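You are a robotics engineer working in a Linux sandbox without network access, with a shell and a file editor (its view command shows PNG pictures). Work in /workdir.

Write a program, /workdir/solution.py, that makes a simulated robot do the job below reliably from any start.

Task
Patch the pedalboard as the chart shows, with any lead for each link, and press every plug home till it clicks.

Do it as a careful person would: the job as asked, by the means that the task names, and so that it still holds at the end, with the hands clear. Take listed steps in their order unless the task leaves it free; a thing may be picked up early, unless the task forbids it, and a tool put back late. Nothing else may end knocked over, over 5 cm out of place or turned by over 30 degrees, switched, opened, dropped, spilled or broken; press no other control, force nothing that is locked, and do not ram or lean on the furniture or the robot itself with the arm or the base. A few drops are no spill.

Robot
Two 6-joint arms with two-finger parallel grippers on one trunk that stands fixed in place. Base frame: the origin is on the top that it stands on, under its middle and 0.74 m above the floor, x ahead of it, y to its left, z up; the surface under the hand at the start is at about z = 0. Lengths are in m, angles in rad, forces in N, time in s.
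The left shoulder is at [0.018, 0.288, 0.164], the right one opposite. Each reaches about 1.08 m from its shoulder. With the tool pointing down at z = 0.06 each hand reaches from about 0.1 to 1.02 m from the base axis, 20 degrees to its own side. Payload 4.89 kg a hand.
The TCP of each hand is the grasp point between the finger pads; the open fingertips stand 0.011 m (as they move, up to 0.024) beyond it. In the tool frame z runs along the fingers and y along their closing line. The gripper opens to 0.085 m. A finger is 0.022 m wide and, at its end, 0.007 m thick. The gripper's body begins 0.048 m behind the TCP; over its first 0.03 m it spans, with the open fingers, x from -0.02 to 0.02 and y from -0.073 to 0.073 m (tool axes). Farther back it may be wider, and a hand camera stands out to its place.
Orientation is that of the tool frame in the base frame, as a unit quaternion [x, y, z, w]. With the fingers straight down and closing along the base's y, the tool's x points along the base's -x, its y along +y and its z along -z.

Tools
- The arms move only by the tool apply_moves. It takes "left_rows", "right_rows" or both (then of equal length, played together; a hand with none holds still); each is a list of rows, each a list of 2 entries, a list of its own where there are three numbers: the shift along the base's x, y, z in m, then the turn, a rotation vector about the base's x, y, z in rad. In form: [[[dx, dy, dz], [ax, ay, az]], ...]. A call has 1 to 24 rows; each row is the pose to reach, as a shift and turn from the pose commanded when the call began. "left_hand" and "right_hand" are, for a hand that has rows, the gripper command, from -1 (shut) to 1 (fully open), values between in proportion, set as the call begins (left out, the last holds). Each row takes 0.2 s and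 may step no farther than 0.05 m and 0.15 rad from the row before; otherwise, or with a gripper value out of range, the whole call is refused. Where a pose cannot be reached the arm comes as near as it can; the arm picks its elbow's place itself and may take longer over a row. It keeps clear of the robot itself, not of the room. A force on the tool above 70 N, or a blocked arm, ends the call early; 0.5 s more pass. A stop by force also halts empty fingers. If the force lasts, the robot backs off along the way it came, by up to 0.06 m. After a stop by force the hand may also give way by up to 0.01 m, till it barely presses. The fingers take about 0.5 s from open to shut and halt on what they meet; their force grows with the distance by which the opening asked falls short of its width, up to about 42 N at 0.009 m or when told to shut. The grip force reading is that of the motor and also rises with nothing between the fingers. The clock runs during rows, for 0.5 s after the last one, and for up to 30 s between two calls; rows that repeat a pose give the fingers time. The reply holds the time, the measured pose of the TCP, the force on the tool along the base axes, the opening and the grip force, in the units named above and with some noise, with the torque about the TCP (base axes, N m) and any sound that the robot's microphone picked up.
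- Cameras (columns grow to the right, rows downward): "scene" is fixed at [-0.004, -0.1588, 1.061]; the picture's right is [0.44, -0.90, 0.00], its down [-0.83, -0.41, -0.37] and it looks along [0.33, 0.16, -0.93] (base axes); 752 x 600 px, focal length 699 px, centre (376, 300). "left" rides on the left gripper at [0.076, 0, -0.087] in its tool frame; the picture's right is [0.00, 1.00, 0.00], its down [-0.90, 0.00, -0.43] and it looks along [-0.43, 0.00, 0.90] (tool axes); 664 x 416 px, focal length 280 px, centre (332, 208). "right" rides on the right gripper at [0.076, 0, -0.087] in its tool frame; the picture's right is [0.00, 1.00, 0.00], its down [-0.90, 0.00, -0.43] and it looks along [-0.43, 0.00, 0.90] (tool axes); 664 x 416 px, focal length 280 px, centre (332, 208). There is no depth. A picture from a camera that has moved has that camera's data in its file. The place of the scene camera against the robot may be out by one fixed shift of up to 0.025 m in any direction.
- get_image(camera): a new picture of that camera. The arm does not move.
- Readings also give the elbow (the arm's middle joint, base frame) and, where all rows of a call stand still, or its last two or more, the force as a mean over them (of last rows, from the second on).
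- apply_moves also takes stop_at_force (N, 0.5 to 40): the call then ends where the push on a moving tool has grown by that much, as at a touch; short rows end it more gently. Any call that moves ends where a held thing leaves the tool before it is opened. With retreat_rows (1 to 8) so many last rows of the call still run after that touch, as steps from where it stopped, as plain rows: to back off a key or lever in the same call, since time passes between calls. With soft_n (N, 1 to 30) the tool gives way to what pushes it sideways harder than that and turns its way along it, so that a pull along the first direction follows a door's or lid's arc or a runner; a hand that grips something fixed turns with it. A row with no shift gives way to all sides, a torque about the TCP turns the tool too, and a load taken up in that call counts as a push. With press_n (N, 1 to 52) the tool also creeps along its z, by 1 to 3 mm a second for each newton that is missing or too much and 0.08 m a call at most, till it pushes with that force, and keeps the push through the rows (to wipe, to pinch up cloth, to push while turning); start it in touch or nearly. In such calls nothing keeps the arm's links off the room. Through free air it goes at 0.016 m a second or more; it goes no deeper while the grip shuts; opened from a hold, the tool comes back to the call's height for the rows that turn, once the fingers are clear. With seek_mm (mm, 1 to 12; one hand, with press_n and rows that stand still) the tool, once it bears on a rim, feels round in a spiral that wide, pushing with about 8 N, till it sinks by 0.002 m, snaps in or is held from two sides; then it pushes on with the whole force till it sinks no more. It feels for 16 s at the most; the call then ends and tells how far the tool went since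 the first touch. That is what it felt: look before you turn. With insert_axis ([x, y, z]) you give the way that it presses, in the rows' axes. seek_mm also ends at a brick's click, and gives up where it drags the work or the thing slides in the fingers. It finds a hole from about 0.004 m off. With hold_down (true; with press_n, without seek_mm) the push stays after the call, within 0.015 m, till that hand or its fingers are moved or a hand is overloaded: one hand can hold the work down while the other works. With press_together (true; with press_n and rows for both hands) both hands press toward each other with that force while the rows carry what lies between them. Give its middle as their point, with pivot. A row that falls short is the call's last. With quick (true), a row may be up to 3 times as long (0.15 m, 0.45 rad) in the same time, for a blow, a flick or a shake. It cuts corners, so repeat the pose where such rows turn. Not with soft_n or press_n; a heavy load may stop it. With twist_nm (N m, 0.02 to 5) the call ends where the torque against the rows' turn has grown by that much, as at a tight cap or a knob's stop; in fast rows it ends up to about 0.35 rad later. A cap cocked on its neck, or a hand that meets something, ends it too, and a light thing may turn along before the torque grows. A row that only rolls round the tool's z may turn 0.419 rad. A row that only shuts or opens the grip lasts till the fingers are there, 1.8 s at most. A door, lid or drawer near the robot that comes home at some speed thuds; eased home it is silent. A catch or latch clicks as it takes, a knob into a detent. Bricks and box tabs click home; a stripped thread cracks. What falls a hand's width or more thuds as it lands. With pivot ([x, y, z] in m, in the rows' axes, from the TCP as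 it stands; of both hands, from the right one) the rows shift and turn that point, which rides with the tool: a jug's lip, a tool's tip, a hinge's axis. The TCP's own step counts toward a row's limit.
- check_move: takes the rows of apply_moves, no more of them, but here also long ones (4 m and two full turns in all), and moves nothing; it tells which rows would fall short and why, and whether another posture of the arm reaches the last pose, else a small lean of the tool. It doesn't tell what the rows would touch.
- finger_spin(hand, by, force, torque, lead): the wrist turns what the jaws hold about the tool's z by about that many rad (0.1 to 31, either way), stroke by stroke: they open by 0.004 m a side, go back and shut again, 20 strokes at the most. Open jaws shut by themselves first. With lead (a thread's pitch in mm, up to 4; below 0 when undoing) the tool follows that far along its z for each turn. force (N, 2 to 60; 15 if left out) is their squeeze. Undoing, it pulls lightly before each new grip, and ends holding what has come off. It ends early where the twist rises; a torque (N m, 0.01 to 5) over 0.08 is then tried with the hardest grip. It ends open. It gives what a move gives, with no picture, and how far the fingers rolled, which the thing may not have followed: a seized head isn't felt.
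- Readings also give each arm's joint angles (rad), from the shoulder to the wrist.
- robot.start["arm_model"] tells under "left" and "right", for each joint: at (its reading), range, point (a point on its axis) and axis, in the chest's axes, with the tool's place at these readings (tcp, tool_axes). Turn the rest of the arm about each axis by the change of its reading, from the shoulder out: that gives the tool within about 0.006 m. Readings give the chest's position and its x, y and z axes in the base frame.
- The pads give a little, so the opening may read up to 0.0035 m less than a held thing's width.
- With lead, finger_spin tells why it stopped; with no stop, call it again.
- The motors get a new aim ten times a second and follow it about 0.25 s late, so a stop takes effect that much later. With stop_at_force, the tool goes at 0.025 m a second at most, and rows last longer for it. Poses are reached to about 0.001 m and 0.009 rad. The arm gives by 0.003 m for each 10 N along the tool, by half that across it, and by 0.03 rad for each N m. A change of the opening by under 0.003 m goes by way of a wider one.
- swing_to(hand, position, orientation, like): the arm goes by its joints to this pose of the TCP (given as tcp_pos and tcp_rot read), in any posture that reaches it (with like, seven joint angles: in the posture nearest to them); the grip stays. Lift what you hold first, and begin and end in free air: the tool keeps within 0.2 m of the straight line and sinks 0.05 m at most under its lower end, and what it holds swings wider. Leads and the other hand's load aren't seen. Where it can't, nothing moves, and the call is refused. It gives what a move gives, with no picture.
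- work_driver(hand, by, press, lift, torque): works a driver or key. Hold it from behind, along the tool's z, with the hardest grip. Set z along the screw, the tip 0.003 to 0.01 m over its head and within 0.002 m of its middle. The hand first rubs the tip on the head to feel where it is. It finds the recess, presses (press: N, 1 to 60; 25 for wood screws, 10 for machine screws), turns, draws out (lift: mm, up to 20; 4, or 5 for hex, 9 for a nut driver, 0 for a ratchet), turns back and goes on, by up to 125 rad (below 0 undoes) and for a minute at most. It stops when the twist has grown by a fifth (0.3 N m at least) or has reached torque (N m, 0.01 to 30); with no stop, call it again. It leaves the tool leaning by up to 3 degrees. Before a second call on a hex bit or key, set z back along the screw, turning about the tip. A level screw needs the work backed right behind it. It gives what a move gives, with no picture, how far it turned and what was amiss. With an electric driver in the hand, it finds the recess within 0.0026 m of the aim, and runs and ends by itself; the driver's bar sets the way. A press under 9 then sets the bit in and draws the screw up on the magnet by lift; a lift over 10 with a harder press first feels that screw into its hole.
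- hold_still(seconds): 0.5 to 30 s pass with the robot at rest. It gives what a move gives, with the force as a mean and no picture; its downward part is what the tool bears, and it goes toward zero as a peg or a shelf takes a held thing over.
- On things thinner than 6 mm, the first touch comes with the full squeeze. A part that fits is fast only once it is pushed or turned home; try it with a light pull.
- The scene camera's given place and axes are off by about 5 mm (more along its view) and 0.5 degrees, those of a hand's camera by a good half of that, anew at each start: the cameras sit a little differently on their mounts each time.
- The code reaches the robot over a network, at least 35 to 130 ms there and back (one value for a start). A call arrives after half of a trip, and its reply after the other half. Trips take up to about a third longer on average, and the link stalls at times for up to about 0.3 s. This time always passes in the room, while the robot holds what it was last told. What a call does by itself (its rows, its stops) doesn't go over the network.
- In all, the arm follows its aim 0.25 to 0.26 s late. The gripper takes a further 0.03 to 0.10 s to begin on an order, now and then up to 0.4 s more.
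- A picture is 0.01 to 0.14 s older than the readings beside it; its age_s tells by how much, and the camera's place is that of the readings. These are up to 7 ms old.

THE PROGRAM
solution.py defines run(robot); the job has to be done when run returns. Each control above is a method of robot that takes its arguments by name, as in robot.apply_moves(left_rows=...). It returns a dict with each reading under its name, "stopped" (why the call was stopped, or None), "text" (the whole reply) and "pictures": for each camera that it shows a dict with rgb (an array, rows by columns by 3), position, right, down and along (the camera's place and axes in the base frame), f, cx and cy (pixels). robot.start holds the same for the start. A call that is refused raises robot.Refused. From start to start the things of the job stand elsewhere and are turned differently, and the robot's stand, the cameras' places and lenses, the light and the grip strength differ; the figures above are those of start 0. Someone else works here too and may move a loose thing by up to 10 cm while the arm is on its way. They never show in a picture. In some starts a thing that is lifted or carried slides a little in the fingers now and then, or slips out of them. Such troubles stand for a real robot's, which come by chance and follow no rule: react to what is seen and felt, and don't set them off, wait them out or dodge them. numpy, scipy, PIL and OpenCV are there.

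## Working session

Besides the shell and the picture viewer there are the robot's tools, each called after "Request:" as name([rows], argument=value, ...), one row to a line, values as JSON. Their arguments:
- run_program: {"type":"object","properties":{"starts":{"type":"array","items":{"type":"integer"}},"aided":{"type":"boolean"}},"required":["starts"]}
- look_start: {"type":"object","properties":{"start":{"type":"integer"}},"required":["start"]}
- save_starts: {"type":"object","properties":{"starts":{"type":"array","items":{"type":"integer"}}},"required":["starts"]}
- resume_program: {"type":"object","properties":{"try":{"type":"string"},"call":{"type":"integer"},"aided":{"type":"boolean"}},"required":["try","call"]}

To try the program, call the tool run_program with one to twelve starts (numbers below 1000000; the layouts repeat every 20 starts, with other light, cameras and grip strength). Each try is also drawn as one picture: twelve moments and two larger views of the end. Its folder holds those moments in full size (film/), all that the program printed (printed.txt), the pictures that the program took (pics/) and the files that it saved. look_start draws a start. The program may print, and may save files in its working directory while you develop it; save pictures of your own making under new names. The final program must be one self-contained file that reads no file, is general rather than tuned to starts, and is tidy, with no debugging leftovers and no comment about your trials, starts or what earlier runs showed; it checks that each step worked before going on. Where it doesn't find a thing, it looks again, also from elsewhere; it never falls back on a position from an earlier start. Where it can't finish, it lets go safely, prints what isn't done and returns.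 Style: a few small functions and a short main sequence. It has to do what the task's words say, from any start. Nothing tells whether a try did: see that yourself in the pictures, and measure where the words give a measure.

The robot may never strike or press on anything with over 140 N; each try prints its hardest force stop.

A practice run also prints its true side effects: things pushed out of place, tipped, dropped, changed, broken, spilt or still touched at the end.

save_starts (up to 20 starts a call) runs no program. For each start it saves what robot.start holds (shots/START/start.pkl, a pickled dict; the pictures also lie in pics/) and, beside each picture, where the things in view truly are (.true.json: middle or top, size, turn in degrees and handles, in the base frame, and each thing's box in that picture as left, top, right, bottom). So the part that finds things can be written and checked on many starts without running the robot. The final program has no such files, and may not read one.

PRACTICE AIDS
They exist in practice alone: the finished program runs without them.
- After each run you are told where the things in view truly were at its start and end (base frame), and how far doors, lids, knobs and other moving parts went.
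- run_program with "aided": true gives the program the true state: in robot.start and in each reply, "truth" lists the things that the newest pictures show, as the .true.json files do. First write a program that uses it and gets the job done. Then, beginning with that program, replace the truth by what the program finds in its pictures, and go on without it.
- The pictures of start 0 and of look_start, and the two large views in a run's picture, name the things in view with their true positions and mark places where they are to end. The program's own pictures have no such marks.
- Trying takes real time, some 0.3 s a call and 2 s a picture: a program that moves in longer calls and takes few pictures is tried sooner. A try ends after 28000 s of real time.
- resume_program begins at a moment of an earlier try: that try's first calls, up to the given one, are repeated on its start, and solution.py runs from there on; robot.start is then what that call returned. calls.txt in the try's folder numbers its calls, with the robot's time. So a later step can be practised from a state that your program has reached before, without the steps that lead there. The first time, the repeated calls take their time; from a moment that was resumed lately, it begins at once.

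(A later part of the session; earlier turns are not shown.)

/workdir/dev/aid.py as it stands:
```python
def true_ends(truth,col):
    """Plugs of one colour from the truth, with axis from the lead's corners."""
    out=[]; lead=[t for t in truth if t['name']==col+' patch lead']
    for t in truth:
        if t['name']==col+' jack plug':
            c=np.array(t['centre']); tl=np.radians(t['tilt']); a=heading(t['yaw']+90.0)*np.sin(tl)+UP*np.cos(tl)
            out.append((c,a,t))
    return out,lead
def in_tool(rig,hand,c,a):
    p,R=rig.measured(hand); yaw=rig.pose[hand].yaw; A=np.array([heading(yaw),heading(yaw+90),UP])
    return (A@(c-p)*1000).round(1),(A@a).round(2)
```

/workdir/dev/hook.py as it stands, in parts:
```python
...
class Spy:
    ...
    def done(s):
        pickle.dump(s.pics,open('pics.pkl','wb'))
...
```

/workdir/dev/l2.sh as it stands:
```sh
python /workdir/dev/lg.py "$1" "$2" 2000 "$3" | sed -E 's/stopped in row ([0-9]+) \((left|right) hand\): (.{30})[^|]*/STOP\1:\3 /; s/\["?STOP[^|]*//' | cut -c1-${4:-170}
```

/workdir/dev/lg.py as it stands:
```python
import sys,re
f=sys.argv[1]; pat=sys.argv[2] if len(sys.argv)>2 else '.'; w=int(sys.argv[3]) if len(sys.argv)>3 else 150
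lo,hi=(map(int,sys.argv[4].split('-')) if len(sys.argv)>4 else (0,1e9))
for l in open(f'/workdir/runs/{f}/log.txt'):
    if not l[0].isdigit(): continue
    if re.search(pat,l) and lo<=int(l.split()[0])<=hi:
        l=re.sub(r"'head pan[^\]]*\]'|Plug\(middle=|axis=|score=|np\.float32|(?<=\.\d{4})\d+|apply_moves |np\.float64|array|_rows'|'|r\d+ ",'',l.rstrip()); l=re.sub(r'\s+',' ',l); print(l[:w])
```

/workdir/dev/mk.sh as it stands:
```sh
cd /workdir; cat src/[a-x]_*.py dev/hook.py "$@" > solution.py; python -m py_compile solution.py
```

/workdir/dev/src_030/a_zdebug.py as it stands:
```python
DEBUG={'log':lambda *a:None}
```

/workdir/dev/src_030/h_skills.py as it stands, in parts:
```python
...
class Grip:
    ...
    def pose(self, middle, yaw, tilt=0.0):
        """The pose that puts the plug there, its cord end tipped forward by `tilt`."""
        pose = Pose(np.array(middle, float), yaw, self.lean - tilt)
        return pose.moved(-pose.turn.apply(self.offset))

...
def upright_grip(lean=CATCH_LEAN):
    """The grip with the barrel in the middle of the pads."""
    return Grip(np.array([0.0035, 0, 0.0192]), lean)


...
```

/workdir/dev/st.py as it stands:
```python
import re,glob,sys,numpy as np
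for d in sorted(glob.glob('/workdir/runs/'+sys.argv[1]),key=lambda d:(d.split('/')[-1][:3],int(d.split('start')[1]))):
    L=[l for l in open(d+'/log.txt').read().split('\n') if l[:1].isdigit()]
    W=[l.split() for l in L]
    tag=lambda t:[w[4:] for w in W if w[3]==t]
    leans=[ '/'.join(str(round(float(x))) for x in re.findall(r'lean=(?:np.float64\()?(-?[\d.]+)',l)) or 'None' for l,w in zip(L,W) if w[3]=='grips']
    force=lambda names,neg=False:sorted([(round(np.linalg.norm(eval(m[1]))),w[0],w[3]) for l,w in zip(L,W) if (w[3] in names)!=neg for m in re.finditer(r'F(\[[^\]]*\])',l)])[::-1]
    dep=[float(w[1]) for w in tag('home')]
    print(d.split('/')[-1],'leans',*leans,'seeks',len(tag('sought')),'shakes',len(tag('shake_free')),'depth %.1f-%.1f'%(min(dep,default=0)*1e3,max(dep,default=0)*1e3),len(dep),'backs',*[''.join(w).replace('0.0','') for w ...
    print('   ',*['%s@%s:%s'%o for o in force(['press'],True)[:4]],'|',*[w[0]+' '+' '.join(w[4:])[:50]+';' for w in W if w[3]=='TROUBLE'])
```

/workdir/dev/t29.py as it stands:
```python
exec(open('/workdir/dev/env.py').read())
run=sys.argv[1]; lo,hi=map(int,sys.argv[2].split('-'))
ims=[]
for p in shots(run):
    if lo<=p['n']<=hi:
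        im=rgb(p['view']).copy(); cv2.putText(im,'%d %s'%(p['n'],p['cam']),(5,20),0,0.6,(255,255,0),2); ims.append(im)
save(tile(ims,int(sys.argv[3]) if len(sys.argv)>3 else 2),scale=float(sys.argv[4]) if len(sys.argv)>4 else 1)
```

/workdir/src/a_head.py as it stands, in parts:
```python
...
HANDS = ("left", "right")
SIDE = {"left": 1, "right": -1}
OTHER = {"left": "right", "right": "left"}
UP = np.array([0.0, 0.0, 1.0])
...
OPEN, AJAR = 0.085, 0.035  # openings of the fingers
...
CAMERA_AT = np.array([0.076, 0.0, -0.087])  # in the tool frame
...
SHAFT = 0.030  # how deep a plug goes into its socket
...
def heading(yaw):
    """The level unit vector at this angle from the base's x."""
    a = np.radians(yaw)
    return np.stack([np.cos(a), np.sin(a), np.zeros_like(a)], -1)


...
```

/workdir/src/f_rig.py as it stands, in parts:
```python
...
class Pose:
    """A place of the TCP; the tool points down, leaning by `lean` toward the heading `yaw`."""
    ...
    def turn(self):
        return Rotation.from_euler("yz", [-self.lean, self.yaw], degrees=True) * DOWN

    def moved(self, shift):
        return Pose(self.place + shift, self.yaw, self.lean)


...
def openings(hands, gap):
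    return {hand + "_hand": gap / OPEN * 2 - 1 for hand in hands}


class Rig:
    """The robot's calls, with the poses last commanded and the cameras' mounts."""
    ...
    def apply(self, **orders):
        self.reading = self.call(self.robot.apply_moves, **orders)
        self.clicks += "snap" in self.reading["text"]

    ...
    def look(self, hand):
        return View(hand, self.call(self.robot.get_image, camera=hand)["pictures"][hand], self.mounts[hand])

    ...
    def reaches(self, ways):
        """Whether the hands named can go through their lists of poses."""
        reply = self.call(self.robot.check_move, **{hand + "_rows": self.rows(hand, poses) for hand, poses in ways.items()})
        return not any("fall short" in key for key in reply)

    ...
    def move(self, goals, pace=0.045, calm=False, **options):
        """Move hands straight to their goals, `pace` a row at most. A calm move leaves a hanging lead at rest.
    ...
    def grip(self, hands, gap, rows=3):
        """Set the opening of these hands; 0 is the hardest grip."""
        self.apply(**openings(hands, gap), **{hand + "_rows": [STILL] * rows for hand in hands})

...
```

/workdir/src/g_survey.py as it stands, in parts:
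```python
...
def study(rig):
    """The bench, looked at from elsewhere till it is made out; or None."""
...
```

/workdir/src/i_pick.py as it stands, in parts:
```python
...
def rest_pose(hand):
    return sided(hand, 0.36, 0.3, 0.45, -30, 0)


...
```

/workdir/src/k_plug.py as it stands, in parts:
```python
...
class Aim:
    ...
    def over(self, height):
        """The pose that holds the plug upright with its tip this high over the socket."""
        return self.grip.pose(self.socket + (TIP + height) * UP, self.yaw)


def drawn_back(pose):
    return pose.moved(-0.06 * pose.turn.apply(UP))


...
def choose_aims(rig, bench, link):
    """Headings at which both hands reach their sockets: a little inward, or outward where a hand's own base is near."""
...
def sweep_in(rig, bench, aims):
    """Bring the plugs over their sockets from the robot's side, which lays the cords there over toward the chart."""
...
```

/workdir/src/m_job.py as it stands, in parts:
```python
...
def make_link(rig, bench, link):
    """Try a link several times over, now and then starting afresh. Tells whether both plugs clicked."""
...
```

Request:
run_program(starts=[5,8,3,17], aided=true)

```text
start 5: the program ran to its end; ended at 982 s after 751 calls; force stops 0; side effects: none; picture: runs/033_start5/film.png
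truly, at the start (base frame, m): red patch lead middle [0.382, 0.429, 0.003]; red jack plug middle [0.261, 0.44, 0.007], turned -84.0 degrees; red jack plug middle [0.265, 0.396, 0.007], turned -84.0 degrees; yellow patch lead middle [0.319, 0.339, 0.003]; yellow jack plug middle [0.198, 0.344, 0.007], turned -82.0 degrees; yellow jack plug middle [0.204, 0.301, 0.007], turned -82.0 degrees; purple patch lead middle [0.285, -0.165, 0.003]; purple jack plug middle [0.167, -0.131, 0.007], turned -93.0 degrees; purple jack plug middle [0.165, -0.174, 0.007], turned -93.0 degrees; grey patch lead middle [0.281, -0.364, 0.003]; grey jack plug middle [0.181, -0.305, 0.007], turned -119.0 degrees; grey jack plug middle [0.16, -0.344, 0.007], turned -119.0 degrees; pink patch lead middle [0.456, -0.399, 0.003]; pink jack plug middle [0.335, -0.404, 0.007], turned -77.0 degrees; pink jack plug middle [0.345, -0.447, 0.007], turned -77.0 degrees; patch chart middle [0.583, 0.018, 0.133], turned -98.0 degrees
truly, at the end (base frame, m): red patch lead middle [0.406, 0.126, 0.164]; red jack plug middle [0.369, 0.224, 0.071], turned -152.0 degrees; red jack plug middle [0.364, 0.034, 0.071], turned -44.0 degrees; yellow patch lead middle [0.354, -0.022, 0.103]; yellow jack plug middle [0.361, -0.122, 0.071], turned -11.0 degrees; yellow jack plug middle [0.365, 0.069, 0.071], turned 158.0 degrees; purple patch lead middle [0.413, 0.013, 0.139]; purple jack plug middle [0.366, 0.112, 0.071], turned -145.0 degrees; purple jack plug middle [0.361, -0.088, 0.071], turned -6.0 degrees; grey patch lead middle [0.358, 0.084, 0.106]; grey jack plug middle [0.363, -0.01, 0.071], turned 15.0 degrees; grey jack plug middle [0.368, 0.19, 0.071], turned -139.0 degrees; pink patch lead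 middle [0.402, 0.047, 0.163]; pink jack plug middle [0.363, -0.044, 0.071], turned 20.0 degrees; pink jack plug middle [0.367, 0.146, 0.071], turned -169.0 degrees
squeezed [0.2729 0.4176 0.007 ] 0.0277
squeezed [ 0.1765 -0.1504  0.007 ] 0.0299
squeezed [0.2089 0.3254 0.007 ] 0.0344
squeezed [ 0.3493 -0.422   0.007 ] 0.0275
squeezed [ 0.1796 -0.3274  0.007 ] 0.0385
Trying again: two plugs had to be parted first
made
Trying again: the fingers missed the plug
Trying again: two plugs had to be parted first
made
Trying again: two plugs had to be parted first
made
made
Trying again: two plugs had to be parted first
made

start 8: the program ran to its end; ended at 882 s after 721 calls; force stops 0; side effects: none; picture: runs/033_start8/film.png
truly, at the start (base frame, m): red patch lead middle [0.504, 0.5, 0.003]; red jack plug middle [0.385, 0.471, 0.007], turned -63.0 degrees; red jack plug middle [0.405, 0.432, 0.007], turned -63.0 degrees; yellow patch lead middle [0.42, 0.329, 0.003]; yellow jack plug middle [0.308, 0.375, 0.007], turned -102.0 degrees; yellow jack plug middle [0.299, 0.332, 0.007], turned -102.0 degrees; purple patch lead middle [0.335, -0.13, 0.003]; purple jack plug middle [0.215, -0.112, 0.007], turned -90.0 degrees; purple jack plug middle [0.217, -0.156, 0.007], turned -88.0 degrees; grey patch lead middle [0.425, -0.255, 0.003]; grey jack plug middle [0.306, -0.235, 0.007], turned -89.0 degrees; grey jack plug middle [0.307, -0.279, 0.007], turned -89.0 degrees; pink patch lead middle [0.304, -0.365, 0.003]; pink jack plug middle [0.192, -0.318, 0.007], turned -102.0 degrees; pink jack plug middle [0.183, -0.361, 0.007], turned -102.0 degrees; patch chart middle [0.656, 0.173, 0.133], turned -94.0 degrees
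truly, at the end (base frame, m): red patch lead middle [0.447, 0.112, 0.164]; red jack plug middle [0.443, 0.012, 0.071], turned -29.0 degrees; red jack plug middle [0.467, 0.21, 0.071], turned 152.0 degrees; yellow patch lead middle [0.482, 0.141, 0.174]; yellow jack plug middle [0.471, 0.244, 0.071], turned 172.0 degrees; yellow jack plug middle [0.448, 0.055, 0.071], turned -47.0 degrees; purple patch lead middle [0.457, -0.007, 0.174]; purple jack plug middle [0.43, -0.1, 0.071], turned 0.0 degrees; purple jack plug middle [0.453, 0.089, 0.071], turned -168.0 degrees; grey patch lead middle [0.464, 0.031, 0.17]; grey jack plug middle [0.434, -0.066, 0.071], turned 1.0 degrees; grey jack plug middle [0.458, 0.133, 0.071], turned -166.0 degrees; pink patch lead middle [0.47, 0.068, 0.171]; pink jack plug middle [0.439, -0.022, 0.071], turned 3.0 degrees; pink jack plug middle [0.462, 0.167, 0.071], turned -168.0 degrees
squeezed [ 0.2238 -0.1366  0.007 ] 0.0275
squeezed [ 0.3149 -0.2565  0.007 ] 0.0301
squeezed [ 0.1948 -0.3424  0.007 ] 0.0342
squeezed [0.4039 0.4552 0.007 ] 0.0275
squeezed [0.3116 0.3494 0.007 ] 0.0386
Trying again: two plugs had to be parted first
made
Trying again: two plugs had to be parted first
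made
Trying again: two plugs had to be parted first
made
Trying again: two plugs had to be parted first
made
Trying again: two plugs had to be parted first
made

start 3: the program ran to its end; ended at 960 s after 818 calls; force stops 0; side effects: none; picture: runs/033_start3/film.png
truly, at the start (base frame, m): red patch lead middle [0.454, 0.375, 0.003]; red jack plug middle [0.335, 0.399, 0.007], turned -90.0 degrees; red jack plug middle [0.335, 0.355, 0.007], turned -90.0 degrees; yellow patch lead middle [0.221, 0.245, 0.003]; yellow jack plug middle [0.11, 0.196, 0.007], turned -56.0 degrees; yellow jack plug middle [0.135, 0.159, 0.007], turned -56.0 degrees; purple patch lead middle [0.222, -0.244, 0.003]; purple jack plug middle [0.129, -0.168, 0.007], turned -121.0 degrees; purple jack plug middle [0.106, -0.205, 0.007], turned -121.0 degrees; grey patch lead middle [0.413, -0.39, 0.003]; grey jack plug middle [0.334, -0.298, 0.007], turned -129.0 degrees; grey jack plug middle [0.306, -0.333, 0.007], turned -129.0 degrees; pink patch lead middle [0.282, -0.358, 0.003]; pink jack plug middle [0.2, -0.269, 0.007], turned -126.0 degrees; pink jack plug middle [0.174, -0.305, 0.007], turned -126.0 degrees; patch chart middle [0.529, 0.1, 0.133], turned -85.0 degrees
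truly, at the end (base frame, m): red patch lead middle [0.323, 0.074, 0.154]; red jack plug middle [0.325, -0.027, 0.071], turned -34.0 degrees; red jack plug middle [0.353, 0.171, 0.071], turned -178.0 degrees; yellow patch lead middle [0.323, -0.049, 0.132]; yellow jack plug middle [0.309, -0.138, 0.071], turned -27.0 degrees; yellow jack plug middle [0.336, 0.05, 0.071], turned 169.0 degrees; purple patch lead middle [0.377, 0.11, 0.168]; purple jack plug middle [0.358, 0.205, 0.071], turned -118.0 degrees; purple jack plug middle [0.331, 0.017, 0.071], turned -26.0 degrees; grey patch lead middle [0.342, -0.008, 0.173]; grey jack plug middle [0.314, -0.104, 0.071], turned 0.0 degrees; grey jack plug middle [0.342, 0.094, 0.071], turned -168.0 degrees; pink patch lead middle [0.349, 0.026, 0.172]; pink jack plug middle [0.32, -0.061, 0.071], turned 1.0 degrees; pink jack plug middle [0.347, 0.127, 0.071], turned -170.0 degrees
squeezed [0.1312 0.1811 0.007 ] 0.0257
squeezed [ 0.3292 -0.3217  0.007 ] 0.0303
squeezed [0.3452 0.3737 0.007 ] 0.0349
squeezed [ 0.1952 -0.2942  0.007 ] 0.0262
squeezed [ 0.1262 -0.1909  0.007 ] 0.0382
made
Trying again: two plugs had to be parted first
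made
Trying again: two plugs had to be parted first
made
Trying again: two plugs had to be parted first
made
Trying again: the fingers missed the plug
Trying again: the fingers missed the plug
Trying again: the fingers missed the plug
Trying again: two plugs had to be parted first
made

start 17: the program ran to its end; ended at 1343 s after 1002 calls; force stops 0; side effects: pedalboard was pushed out of place; picture: runs/033_start17/film.png
truly, at the start (base frame, m): red patch lead middle [0.544, 0.388, 0.003]; red jack plug middle [0.447, 0.461, 0.007], turned -116.0 degrees; red jack plug middle [0.427, 0.421, 0.007], turned -116.0 degrees; yellow patch lead middle [0.31, 0.324, 0.003]; yellow jack plug middle [0.189, 0.314, 0.007], turned -75.0 degrees; yellow jack plug middle [0.2, 0.271, 0.007], turned -75.0 degrees; purple patch lead middle [0.318, -0.172, 0.003]; purple jack plug middle [0.198, -0.15, 0.007], turned -90.0 degrees; purple jack plug middle [0.198, -0.194, 0.007], turned -90.0 degrees; grey patch lead middle [0.545, -0.261, 0.003]; grey jack plug middle [0.431, -0.222, 0.007], turned -98.0 degrees; grey jack plug middle [0.425, -0.265, 0.007], turned -98.0 degrees; pink patch lead middle [0.281, -0.411, 0.003]; pink jack plug middle [0.192, -0.329, 0.007], turned -122.0 degrees; pink jack plug middle [0.169, -0.367, 0.007], turned -122.0 degrees; patch chart middle [0.659, 0.116, 0.133], turned -93.0 degrees
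truly, at the end (base frame, m): red patch lead middle [0.439, -0.139, 0.172]; red jack plug middle [0.535, -0.168, 0.072], turned 67.0 degrees; red jack plug middle [0.34, -0.126, 0.073], turned -108.0 degrees; yellow patch lead middle [0.419, -0.196, 0.073]; yellow jack plug middle [0.333, -0.225, 0.071], turned -28.0 degrees; yellow jack plug middle [0.303, -0.195, 0.076], turned -67.0 degrees; purple patch lead middle [0.418, -0.106, 0.159]; purple jack plug middle [0.307, -0.119, 0.071], turned -94.0 degrees; purple jack plug middle [0.493, -0.159, 0.071], turned 75.0 degrees; grey patch lead middle [0.488, -0.11, 0.156]; grey jack plug middle [0.569, -0.176, 0.071], turned 86.0 degrees; grey jack plug middle [0.383, -0.135, 0.071], turned -85.0 degrees; pink patch lead middle [0.349, -0.154, 0.132]; pink jack plug middle [0.3, -0.221, 0.073], turned 91.0 degrees; pink jack plug middle [0.277, -0.195, 0.071], turned 129.0 degrees; pedalboard middle [0.39, -0.182, 0.039], turned -12.0 degrees
squeezed [ 0.4375 -0.2452  0.007 ] 0.0276
squeezed [0.2001 0.296  0.007 ] 0.0308
squeezed [ 0.1886 -0.3522  0.007 ] 0.0347
squeezed [0.4446 0.435  0.007 ] 0.0277
squeezed [ 0.2053 -0.1732  0.007 ] 0.0383
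Trying again: two plugs had to be parted first
Trying again: two plugs had to be parted first
made
Trying again: a plug sits badly in the fingers
made
Trying again: two plugs had to be parted first
Trying again: a plug sits badly in the fingers
made
Trying again: two plugs had to be parted first
Trying again: the sockets are not where they were
Trying again: the sockets are not where they were
Trying again: the sockets are not where they were
Trying again: the sockets are not where they were
Trying again: the plug is not where it was seen, or not in reach
Trying again: two plugs had to be parted first
Trying again: the sockets are not where they were
Trying again: the sockets are not where they were
Trying again: the plug is not where it was seen, or not in reach
Trying again: the plug is not where it was seen, or not in reach
Trying again: the plug is not where it was seen, or not in reach
FAILED
```

```bash
cd /workdir && python dev/st.py '033_*' | cut -c1-330; grep -n "thud" runs/033_start17/log.txt | cut -c1-250
```

```text
033_start3 leans 36/29 31/36 31/38 36/31 32/27 seeks 3 shakes 0 depth 29.8-32.3 20 backs (5,5) (5,5) (5,5) (5,5) (5,5) nohole 0
    12@671:take_plug 11@794:sweep_in 7@670:take_plug 7@215:enter | 260 two plugs had to be parted first; 376 two plugs had to be parted first; 496 two plugs had to be parted first; 614 the fingers missed the plug; 645 the fingers missed the plug; 676 the fingers missed the plug; 719 two plugs had to be parted first;
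033_start5 leans 32/31 35/28 32/41 27/47 30/33 seeks 3 shakes 0 depth 30.0-30.9 20 backs (5,5) (5,5) (5,5) (5,5) (5,5) nohole 0
    5@734:enter 4@732:enter 4@728:sweep_in 4@611:enter | 172 two plugs had to be parted first; 284 the fingers missed the plug; 317 two plugs had to be parted first; 435 two plugs had to be parted first; 652 two plugs had to be parted first;
033_start8 leans 31/35 32/37 31/38 39/28 28/33 seeks 0 shakes 0 depth 28.9-31.1 20 backs (5,5) (5,5) (5,5) (5,5) (5,5) nohole 0
    4@704:enter 4@593:enter 3@476:enter 3@353:enter | 166 two plugs had to be parted first; 277 two plugs had to be parted first; 395 two plugs had to be parted first; 514 two plugs had to be parted first; 631 two plugs had to be parted first;
033_start17 leans 36/31 38/32 38/21 35/31 22/31 34/32 34/32 34/32 34/32 31/36 31/36 seeks 2 shakes 0 depth 30.0-31.3 12 backs (5,5) (5,5) (5,5) (5,5) (5,5) (5,5) (5,5) (5,5) (5,5) nohole 12
    32@548:survey 32@544:rise 32@541:back_off 31@598:choose_plug | 175 two plugs had to be parted first; 208 two plugs had to be parted first; 363 a plug sits badly in the fingers; 436 two plugs had to be parted first; 495 a plug sits badly in the fingers; 582 two plugs had to be parted first; 667 the sockets are not where they 
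693:601 t786.1 r1085 approach apply_moves {'left_rows': 5}  ['the right upper arm leant on something, up to 22 N', 'heard: thud, thud'] | l [0.2143 0.2686 0.3803] F[-0.1, -0.7, 0.0] g0.0349
```

View /workdir/runs/033_start17/film.png

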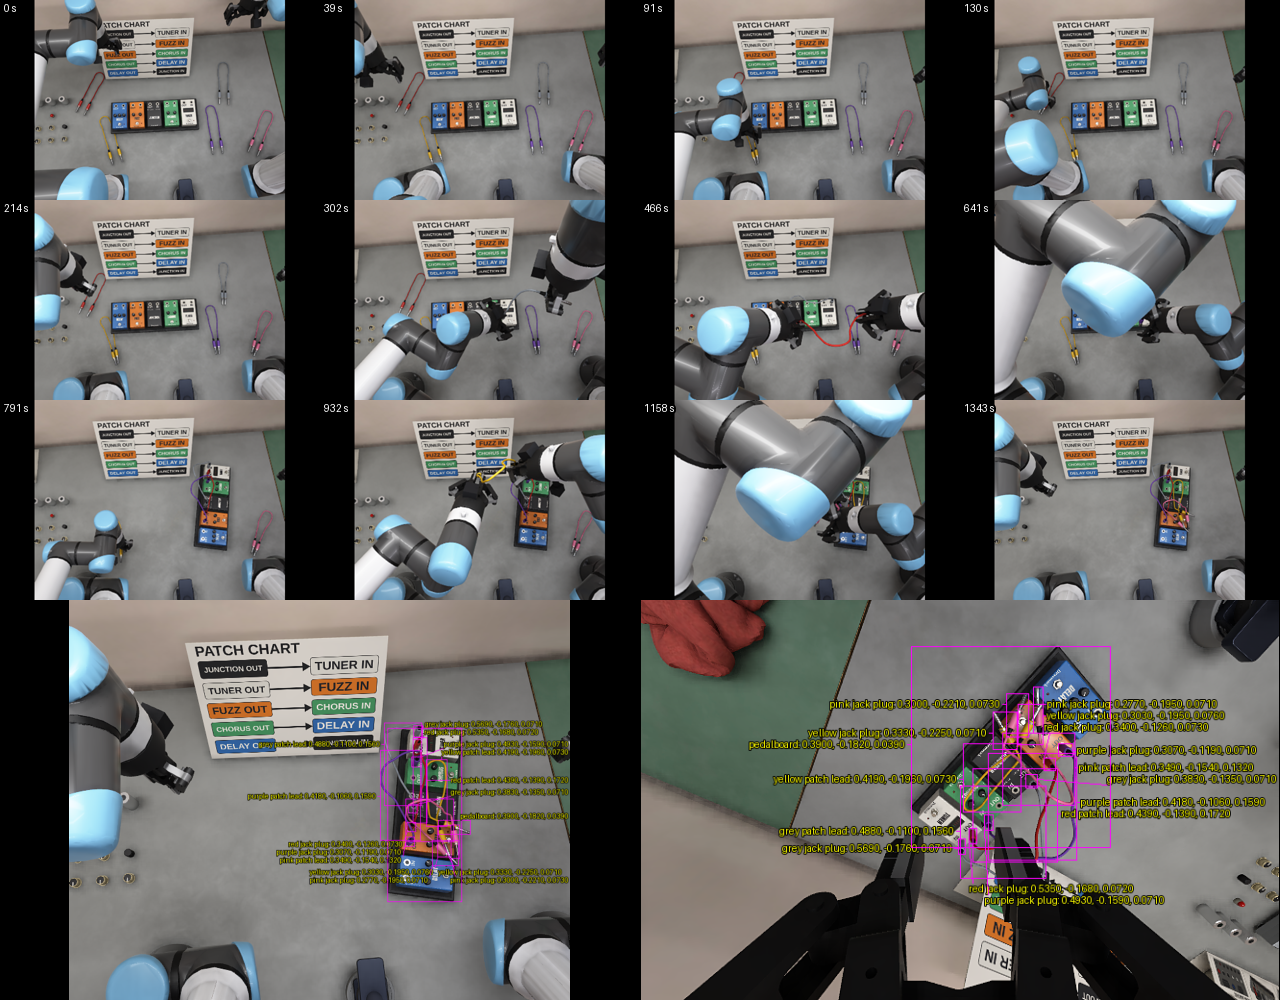

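```bash
cd /workdir && export OMP_NUM_THREADS=1; sh dev/l2.sh 033_start17 '.' 515-552 220; python dev/t29.py 033_start17 520-553 2 0.9
```

```text
515 t684.6 pic left measure_grips
515 t684.6 edges [0.8626 0.8384]
515 t684.6 edges [0.8235 0.852 ]
515 t684.6 grips {left: Grip(offset=([0.0055, 0.0001, 0.0183]), lean=(22.1), trusted=True), right: Grip(offset=([0.004 , 0.0004, 0.0195]), lean=(31.3499), trusted=True)}
516 t684.6 choose_aims check_move {left: 5, right: 5} [every row is in reach]
516 t684.6 inward (15, 15)
517 t684.6 <genexpr> check_move {left: 4, right: 4} [every row is in reach]
517 t684.6 backs (0.05, 0.05)
518 t687.8 sweep_in {left: 7, right: 7} | l [0.3586 0.1979 0.3296] F[0.0, 0.3, -0.9] g0.0141 | r [0.347 0.0065 0.3276] F[-0.3, -0.5, -0.1] g0.0135
519 t689.7 sweep_in {left: 6, right: 6} | l [0.36 0.1975 0.155 ] F[0.0, 0.6, 0.5] g0.0141 | r [0.3477 0.0049 0.1521] F[0.9, -0.3, -0.4] g0.0135
520 t691.9 sweep_in {left: 4, right: 4} | l [0.4687 0.1944 0.1551] F[0.0, -0.2, 0.2] g0.0141 | r [0.4576 0.0014 0.1533] F[-0.7, -0.2, 0.3] g0.0135
521 t693.1 sweep_in {left: 3, right: 3} | l [0.4079 0.1957 0.1601] F[-0.3, 0.5, -0.6] g0.0141 | r [0.3972 0.0037 0.1582] F[0.5, 0.0, -0.4] g0.0135
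522 t693.1 pic left check_sockets
523 t693.1 pic right check_sockets
523 t693.1 holes [0.2 0.2] [0.1 0.1]
524 t694.8 enter {right: 3} | r [0.397 0.0036 0.1324] F[0.4, 0.7, -0.2] g0.0135
525 t695.7 enter {right: 1} | r [0.3966 0.0038 0.1319] F[0.3, 0.2, -1.0] g0.0135
526 t697.4 enter {right: 5, stop_at_force: 8} | r [0.3965 0.0041 0.1176] F[-0.5, 0.4, 3.4] g0.0135
526 t697.4 depth 0.0112
527 t698.6 enter {left: 3} | l [0.4083 0.1959 0.1342] F[0.4, 0.4, 0.4] g0.0141
528 t699.5 enter {left: 1} | l [0.4083 0.197 0.1325] F[0.0, 0.0, -0.1] g0.0141
529 t701.1 enter {left: 6, stop_at_force: 8} STOP5:the force on the tool changed  | l [0.4082 0.1965 0.1269] F[-1.1, -1.1, 0.4] g0.0141
529 t701.1 depth 0.0022
530 t705.4 enter {left: 3, press_n: 10, seek_mm: 5, insert_axis: [0, 0, -1]} STOP3:it sank and bears again, or is | l [0.4074 0.1961 0.1095] F[0.8, -0.5, 0.8] g0.0141
530 t705.4 sought depth 0.0196
531 t707.4 press {right: 7, stop_at_force: 28} [heard: snap] | r [0.3964 0.0043 0.0984] F[-1.8, -2.6, 19.0] g0.0135
531 t707.4 home depth 0.0304 5
532 t708.3 press {right: 1} | r [0.3964 0.0043 0.0985] F[-0.3, -1.4, 7.3] g0.0135
533 t709.4 press {right: 2, stop_at_force: 22} | r [0.3965 0.0039 0.0984] F[-2.1, -2.7, 20.5] g0.0135
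533 t709.4 home depth 0.0304 5
534 t710.2 press {right: 1} | r [0.3965 0.0041 0.0985] F[0.5, -0.7, 9.5] g0.0135
535 t711.9 press {left: 5, stop_at_force: 28} [heard: snap] | l [0.4078 0.196 0.0988] F[-3.6, 1.1, 16.6] g0.0141
535 t711.9 home depth 0.0303 6
536 t712.8 press {left: 1} | l [0.4078 0.1957 0.0988] F[-3.1, -0.1, 10.0] g0.0141
537 t713.8 press {left: 2, stop_at_force: 22} | l [0.4077 0.1958 0.0987] F[-2.5, 1.8, 24.3] g0.0141
537 t713.8 home depth 0.0304 6
538 t714.7 press {left: 1} | l [0.4077 0.1958 0.0987] F[1.4, 0.1, 8.6] g0.0141
539 t721.1 back_off {left_hand: -0.4117, right_hand: -0.4117, left: 3, right: 3} | l [0.4078 0.1958 0.0987] F[0.1, 0.2, 0.1] g0.0252 | r [0.3965 0.0043 0.0983] F[-0.5, 1.3, -0.3] g0.0250
540 t723.7 back_off {left: 5, right: 5} | l [0.387 0.2024 0.1499] F[0.2, 0.4, 0.0] g0.0255 | r [ 0.367 -0.0031 0.1438] F[3.8, 3.0, -4.5] g0.0250
541 t725.3 back_off {left: 5, right: 5} | l [0.3664 0.2022 0.3697] F[0.8, 0.8, -0.7] g0.0255 | r [ 0.346 -0.0039 0.3541] F[-2.8, 0.2, -31.7] g0.0248
542 t725.3 <genexpr> check_move {right: 2} [every row is in reach]
543 t726.4 rise {right: 1} | r [ 0.3474 -0.0032 0.3545] F[2.5, 2.6, -30.1] g0.0239
544 t727.2 rise {right: 1} | r [ 0.3481 -0.0025 0.3832] F[1.0, 1.5, -31.7] g0.0239
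545 t729.7 survey {left: 9, right: 9, left_hand: 1.0, right_hand: 1.0} | l [0.4192 0.3797 0.381 ] F[0.1, -0.6, -0.1] g0.0852 | r [ 0.4183 -0.3816 0.3809] F[1.8, -2.9, -27.9] g0.0825
546 t729.7 pic left survey
547 t729.7 pic right survey
548 t731.9 survey {left: 6, right: 6, left_hand: 1.0, right_hand: 1.0} | l [0.3299 0.1604 0.3991] F[-0.3, -0.2, -0.3] g0.0852 | r [ 0.3306 -0.1592 0.3985] F[0.6, -1.8, -31.5] g0.0825
549 t731.9 pic left survey
550 t731.9 pic right survey
551 t733.9 survey {left: 5, right: 5, left_hand: 1.0, right_hand: 1.0} | l [0.22 0.1607 0.3607] F[0.0, 0.3, 0.0] g0.0852 | r [ 0.2188 -0.1603 0.3604] F[0.8, -1.3, -30.6] g0.0825
552 t733.9 pic left surveyTraceback (most recent call last):
  File "/workdir/dev/t29.py", line 4, in <module>
    for p in shots(run):
             ~~~~~^^^^^
  File "<string>", line 44, in shots
AssertionError
```

View /workdir/dev/a.png

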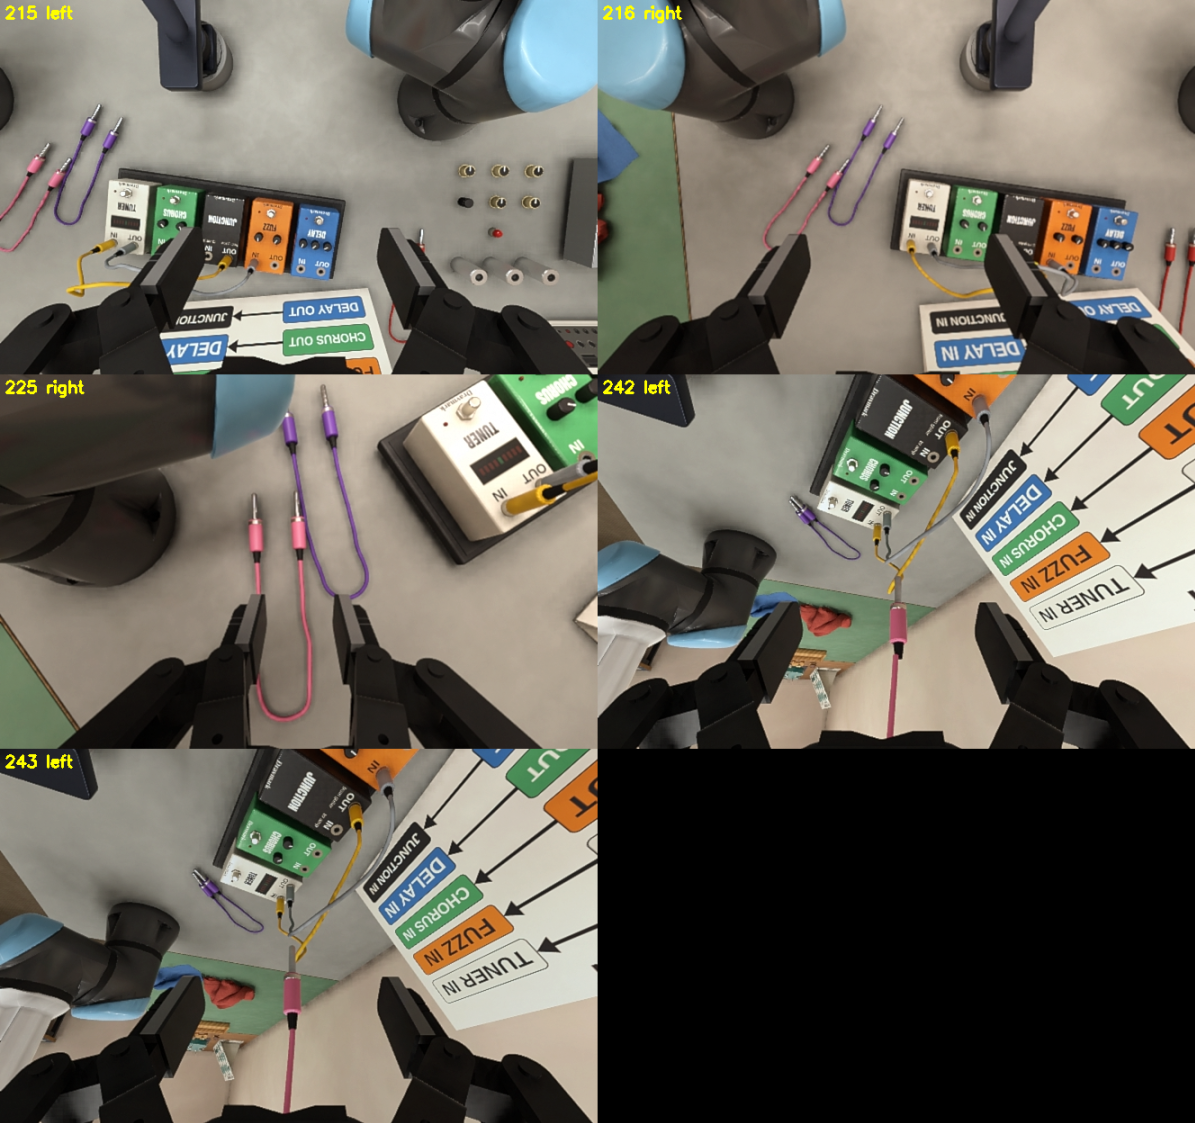

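```bash
cd /workdir && sed -n 36,52p dev/env.py; ls runs/033_start17/pics | wc -l; ls runs/033_start17/pics | grep png | tr '\n' ' ' | cut -c1-2500; grep -c " pic " runs/033_start17/log.txt; grep " pic " runs/033_start17/log.txt | awk '{print NR, $1, $5}' | awk '$2>=520 && $2<=556'
```

```text
    return out
exec(open('/workdir/dev/aid.py').read())
def shots(run,tags=None):
    d='/workdir/runs/'+run; P=pickle.load(open(d+'/pics.pkl','rb'))
    fs=[f for f in sorted(glob.glob(d+'/pics/*.png')) if '/000_' not in f][-len(P):]
    mounts=pickle.load(open(d+'/calib.pkl','rb'))[2] if os.path.exists(d+'/calib.pkl') else {}
    out=[]
    for p,f in zip(P,fs):
        assert f.endswith(p['cam']+'.png')
        t=p['tag']; t0=t[0] if isinstance(t,tuple) else t
        if tags is None or t0 in tags:
            p['file']=f; p['view']=view(f,mounts.get(p['cam'],np.zeros(6))); out.append(p)
    return out
def rgb(v): return np.exp(v.image)-15
def tcp(p,h): return np.array(p['read'][h+'_tcp_pos']),Rotation.from_quat(p['read'][h+'_tcp_rot'])
def true_plug(p):
    """centre and unsigned axis of the tagged plug"""
480
000_left.png 000_right.png 000_scene.png 009_left.png 010_right.png 012_left.png 013_right.png 015_left.png 016_right.png 019_left.png 020_right.png 022_left.png 023_right.png 026_left.png 027_right.png 029_left.png 030_right.png 033_left.png 034_right.png 044_left.png 045_right.png 047_left.png 048_right.png 050_left.png 051_right.png 1001_left.png 1002_right.png 1004_left.png 1005_right.png 1007_left.png 1008_right.png 1014_right.png 1023_left.png 1024_right.png 1026_left.png 1027_right.png 1029_left.png 1030_right.png 1036_right.png 1044_left.png 1045_right.png 1047_left.png 1048_right.png 1050_left.png 1051_right.png 1057_right.png 174_left.png 175_right.png 177_left.png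 178_right.png 180_left.png 181_right.png 188_left.png 210_left.png 211_right.png 213_left.png 214_right.png 216_left.png 217_right.png 224_right.png 246_left.png 247_right.png 249_left.png 250_right.png 252_left.png 253_right.png 260_right.png 274_left.png 275_left.png 280_left.png 283_left.png 286_left.png 289_left.png 293_left.png 296_left.png 303_right.png 304_right.png 308_right.png 312_right.png 315_left.png 322_left.png 323_right.png 343_left.png 344_right.png 347_left.png 348_right.png 350_left.png 351_right.png 357_left.png 371_right.png 372_right.png 377_right.png 383_left.png 384_left.png 388_left.png 392_left.png 395_left.png 398_left.png 402_right.png 404_left.png 411_right.png 412_right.png 416_right.png 419_right.png 424_right.png 426_left.png 433_left.png 434_right.png 455_left.png 456_right.png 458_left.png 459_right.png 461_left.png 462_right.png 469_right.png 489_left.png 490_right.png 492_left.png 493_right.png 496_left.png 497_right.png 503_right.png 517_left.png 518_left.png 522_left.png 528_right.png 529_right.png 533_right.png 537_right.png 541_right.png 543_left.png 549_left.png 550_left.png 554_left.png 557_left.png 562_right.png 564_left.png 571_left.png 572_right.png 596_left.png 597_right.png 599_left.png 600_right.png 602_left.png 603_right.png 619_left.png 641_left.png 642_right.png 644_left.png 645_right.png 647_left.png 648_right.png 654_left.png 668_right.png 669_right.png 673_right.png 676_right.png 679_right.png 683_right.png 689_left.png 690_left.png 694_left.png 698_right.png 700_left.png 710_left.png 711_right.png 717_left.png 718_right.png 720_left.png 721_right.png 725_right.png 727_left.png 737_left.png 738_right.png 743_left.png 744_right.png 746_left.png 747_right.png 751_right.png 754_left.png 764_left.png 765_right.png 770_left.png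 771_right
237
114 522 left
115 523 right
116 546 left
117 547 right
118 549 left
119 550 right
120 552 left
121 553 right
```

```bash
cd /workdir && export OMP_NUM_THREADS=1; sed -i "s|sorted(glob.glob(d+'/pics/\*.png'))|sorted(glob.glob(d+'/pics/*.png'),key=lambda f:int(f.split('/')[-1].split('_')[0]))|" dev/env.py; python dev/t29.py 033_start17 520-553 2 1
```

```text
(no output)
```

View /workdir/dev/a.png

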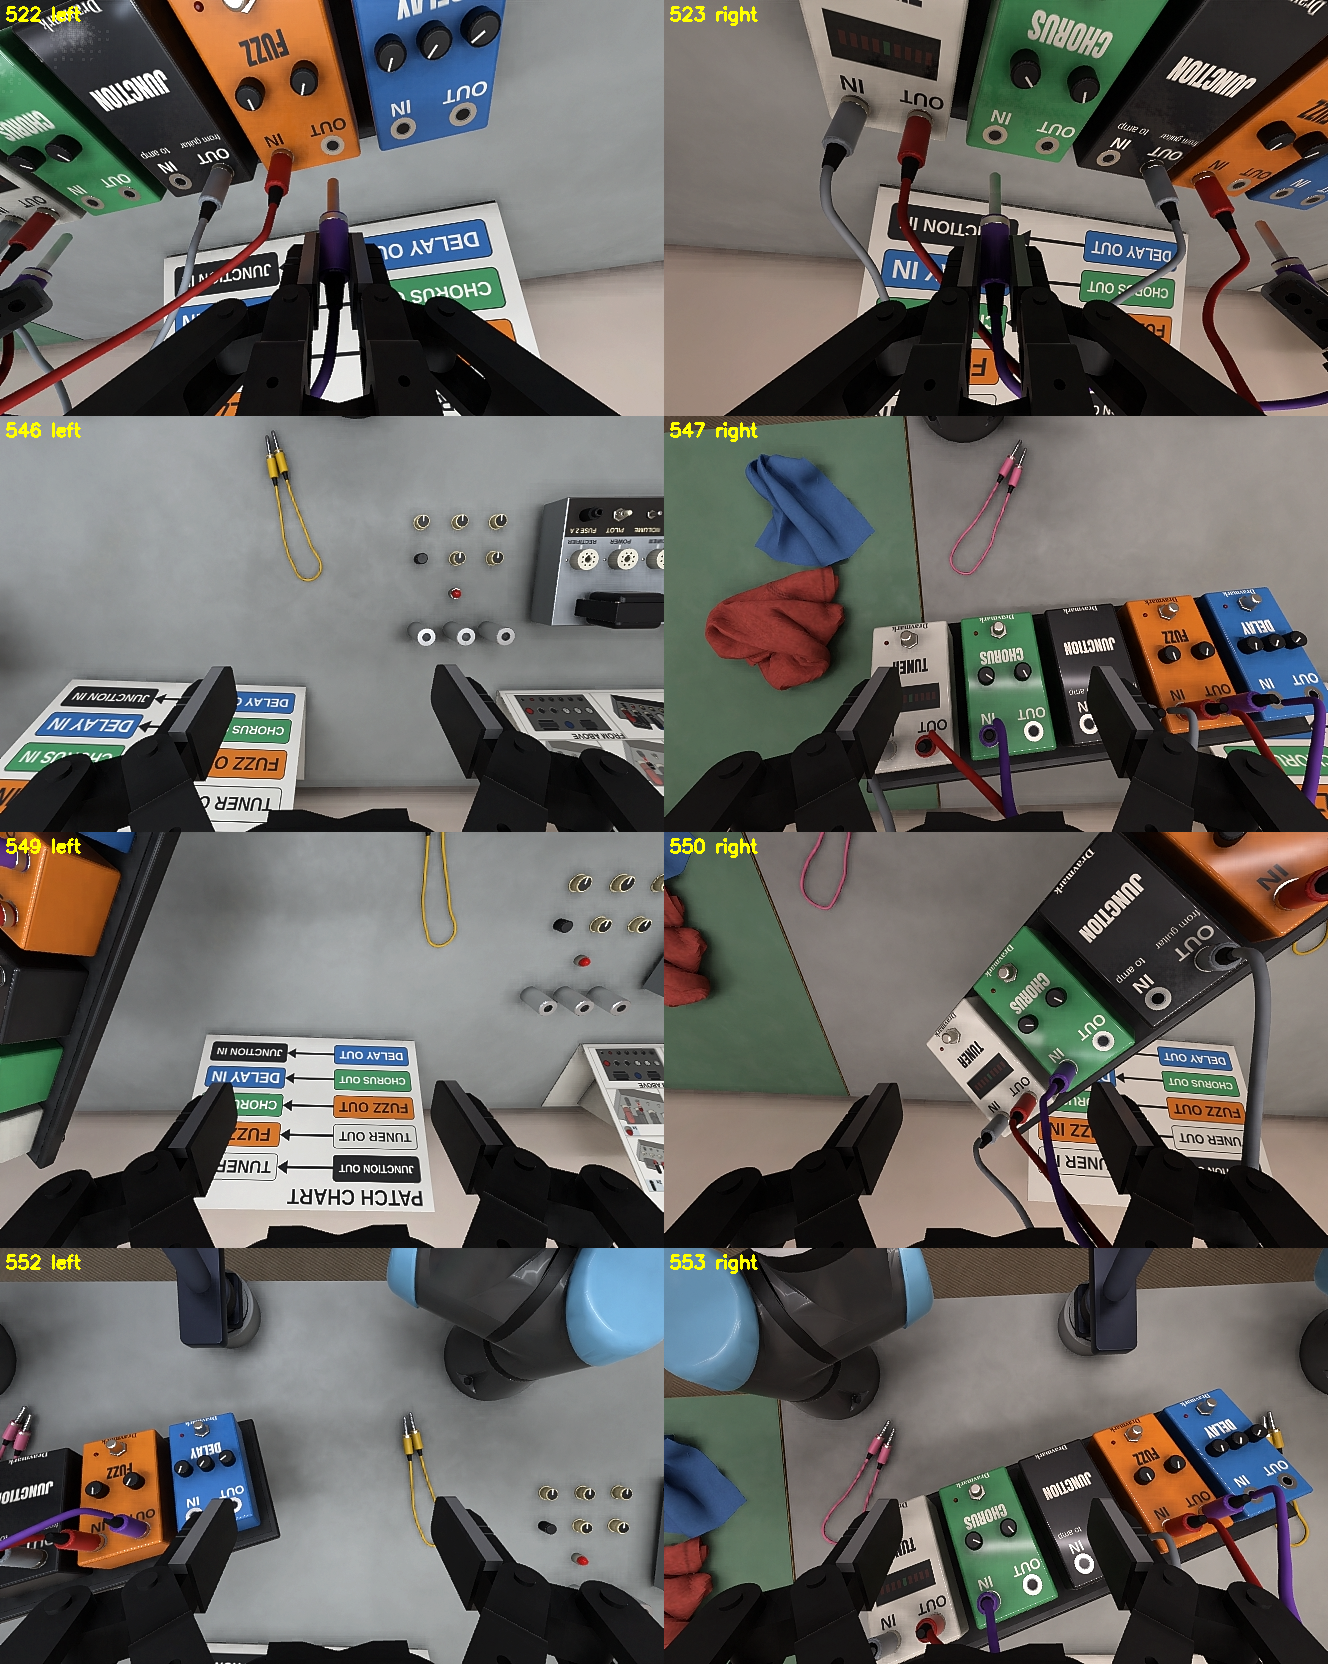

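```bash
cd /workdir && cat > dev/hooktest.py <<'EOF'
LOG=lambda *a: DEBUG['log'](*a)
def guarded(rig,goals,f=4): return rig.move(goals,pace=0.005,stop_at_force=f)
def hooked_hands(rig): return [h for h in HANDS if '(%s hand)'%h in str(rig.reading['stopped'])]
def photo(rig,hand):
    o=OTHER[hand]; P=rig.pose[hand].place
    rig.robot.get_image(camera='scene'); rig.look(hand)
    if not guarded(rig,{o:rig.pose[o].moved([-0.02,0,0.34-rig.pose[o].place[2]])}): return
    for s in (115,80,45):
        sight=SIDE[hand]*s
        cam=Pose(P+0.15*UP-0.23*heading(sight),sight-SIDE[hand]*22,32)
        g=cam.moved(-cam.turn.apply(CAMERA_AT))
        if rig.reaches({o:[g.moved(0.1*UP),g]}):
            rig.move({o:g.moved(0.1*UP)},**openings([o],OPEN)); rig.move({o:g}); rig.look(o); rig.move({o:g.moved(0.1*UP)})
    rig.move({o:rest_pose(o)}); rig.robot.get_image(camera='scene')
def release(rig,hand,home):
    for k,(lean,back,gap) in enumerate([(-20,0.07,0.025),(-20,0.1,0.0),(0,0.05,0.085),(-30,0.0,0.04)]):
        guarded(rig,{hand:drawn_back(home)},6); rig.grip([hand],gap)
        p=drawn_back(home); p=Pose(p.place-back*heading(p.yaw),p.yaw,lean)
        ok=guarded(rig,{hand:p},6) and guarded(rig,{hand:p.moved(0.18*UP)},4)
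        print('release',k,ok)
        if ok: return True
    return False
def retreat(rig,tag):
    rig.grips.clear(); rig.grip(HANDS,0.025); homes=dict(rig.pose)
    ok=guarded(rig,{h:drawn_back(rig.pose[h]) for h in HANDS},5) and guarded(rig,{h:rig.pose[h].moved([-0.01,0,0.12]) for h in HANDS})
    if not ok:
        hs=hooked_hands(rig); print('HOOK',tag,rig.robot.n,hs,rig.pose[hs[0]].place-homes[hs[0]].place); LOG('HOOK',hs)
        if DEBUG.setdefault('photos',0)<3: DEBUG['photos']+=1; photo(rig,hs[0])
        if not release(rig,hs[0],homes[hs[0]]): raise SystemExit
    rig.move({h:Pose(np.r_[rig.pose[h].place[:2],0.36],rig.pose[h].yaw,rig.pose[h].lean) for h in HANDS})
def back_off(rig): retreat(rig,'real')
def run(robot):
    robot=Spy(robot); DEBUG['log']=robot.log
    rig=Rig(robot); bench=study(rig); rng=np.random.default_rng(0); n=0
    try:
        for k,link in enumerate(bench.links[:4]):
            if not make_link(rig,bench,link): break
            bench.made.append(link)
            for rep in range(6):
                nxt=bench.links[k+1+rep%(4-k)]
                rig.grips={h:upright_grip(rng.uniform(24,42)) for h in HANDS}; rig.grip(HANDS,0.014)
                try:
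                    aims=choose_aims(rig,bench,nxt); sweep_in(rig,bench,aims)
                except Trouble as e: print(e); rig.grips.clear(); continue
                guarded(rig,{h:a.over(-SHAFT+0.002) for h,a in aims.items()},8); n+=1
                retreat(rig,(k,rep))
    except SystemExit: pass
    finally:
        print('dry sweeps',n); robot.done(); pickle.dump((bench.board.middle, bench.board.yaw, rig.mounts),open('calib.pkl','wb'))
EOF
sh dev/mk.sh dev/hooktest.py
```

```text
(no output)
```

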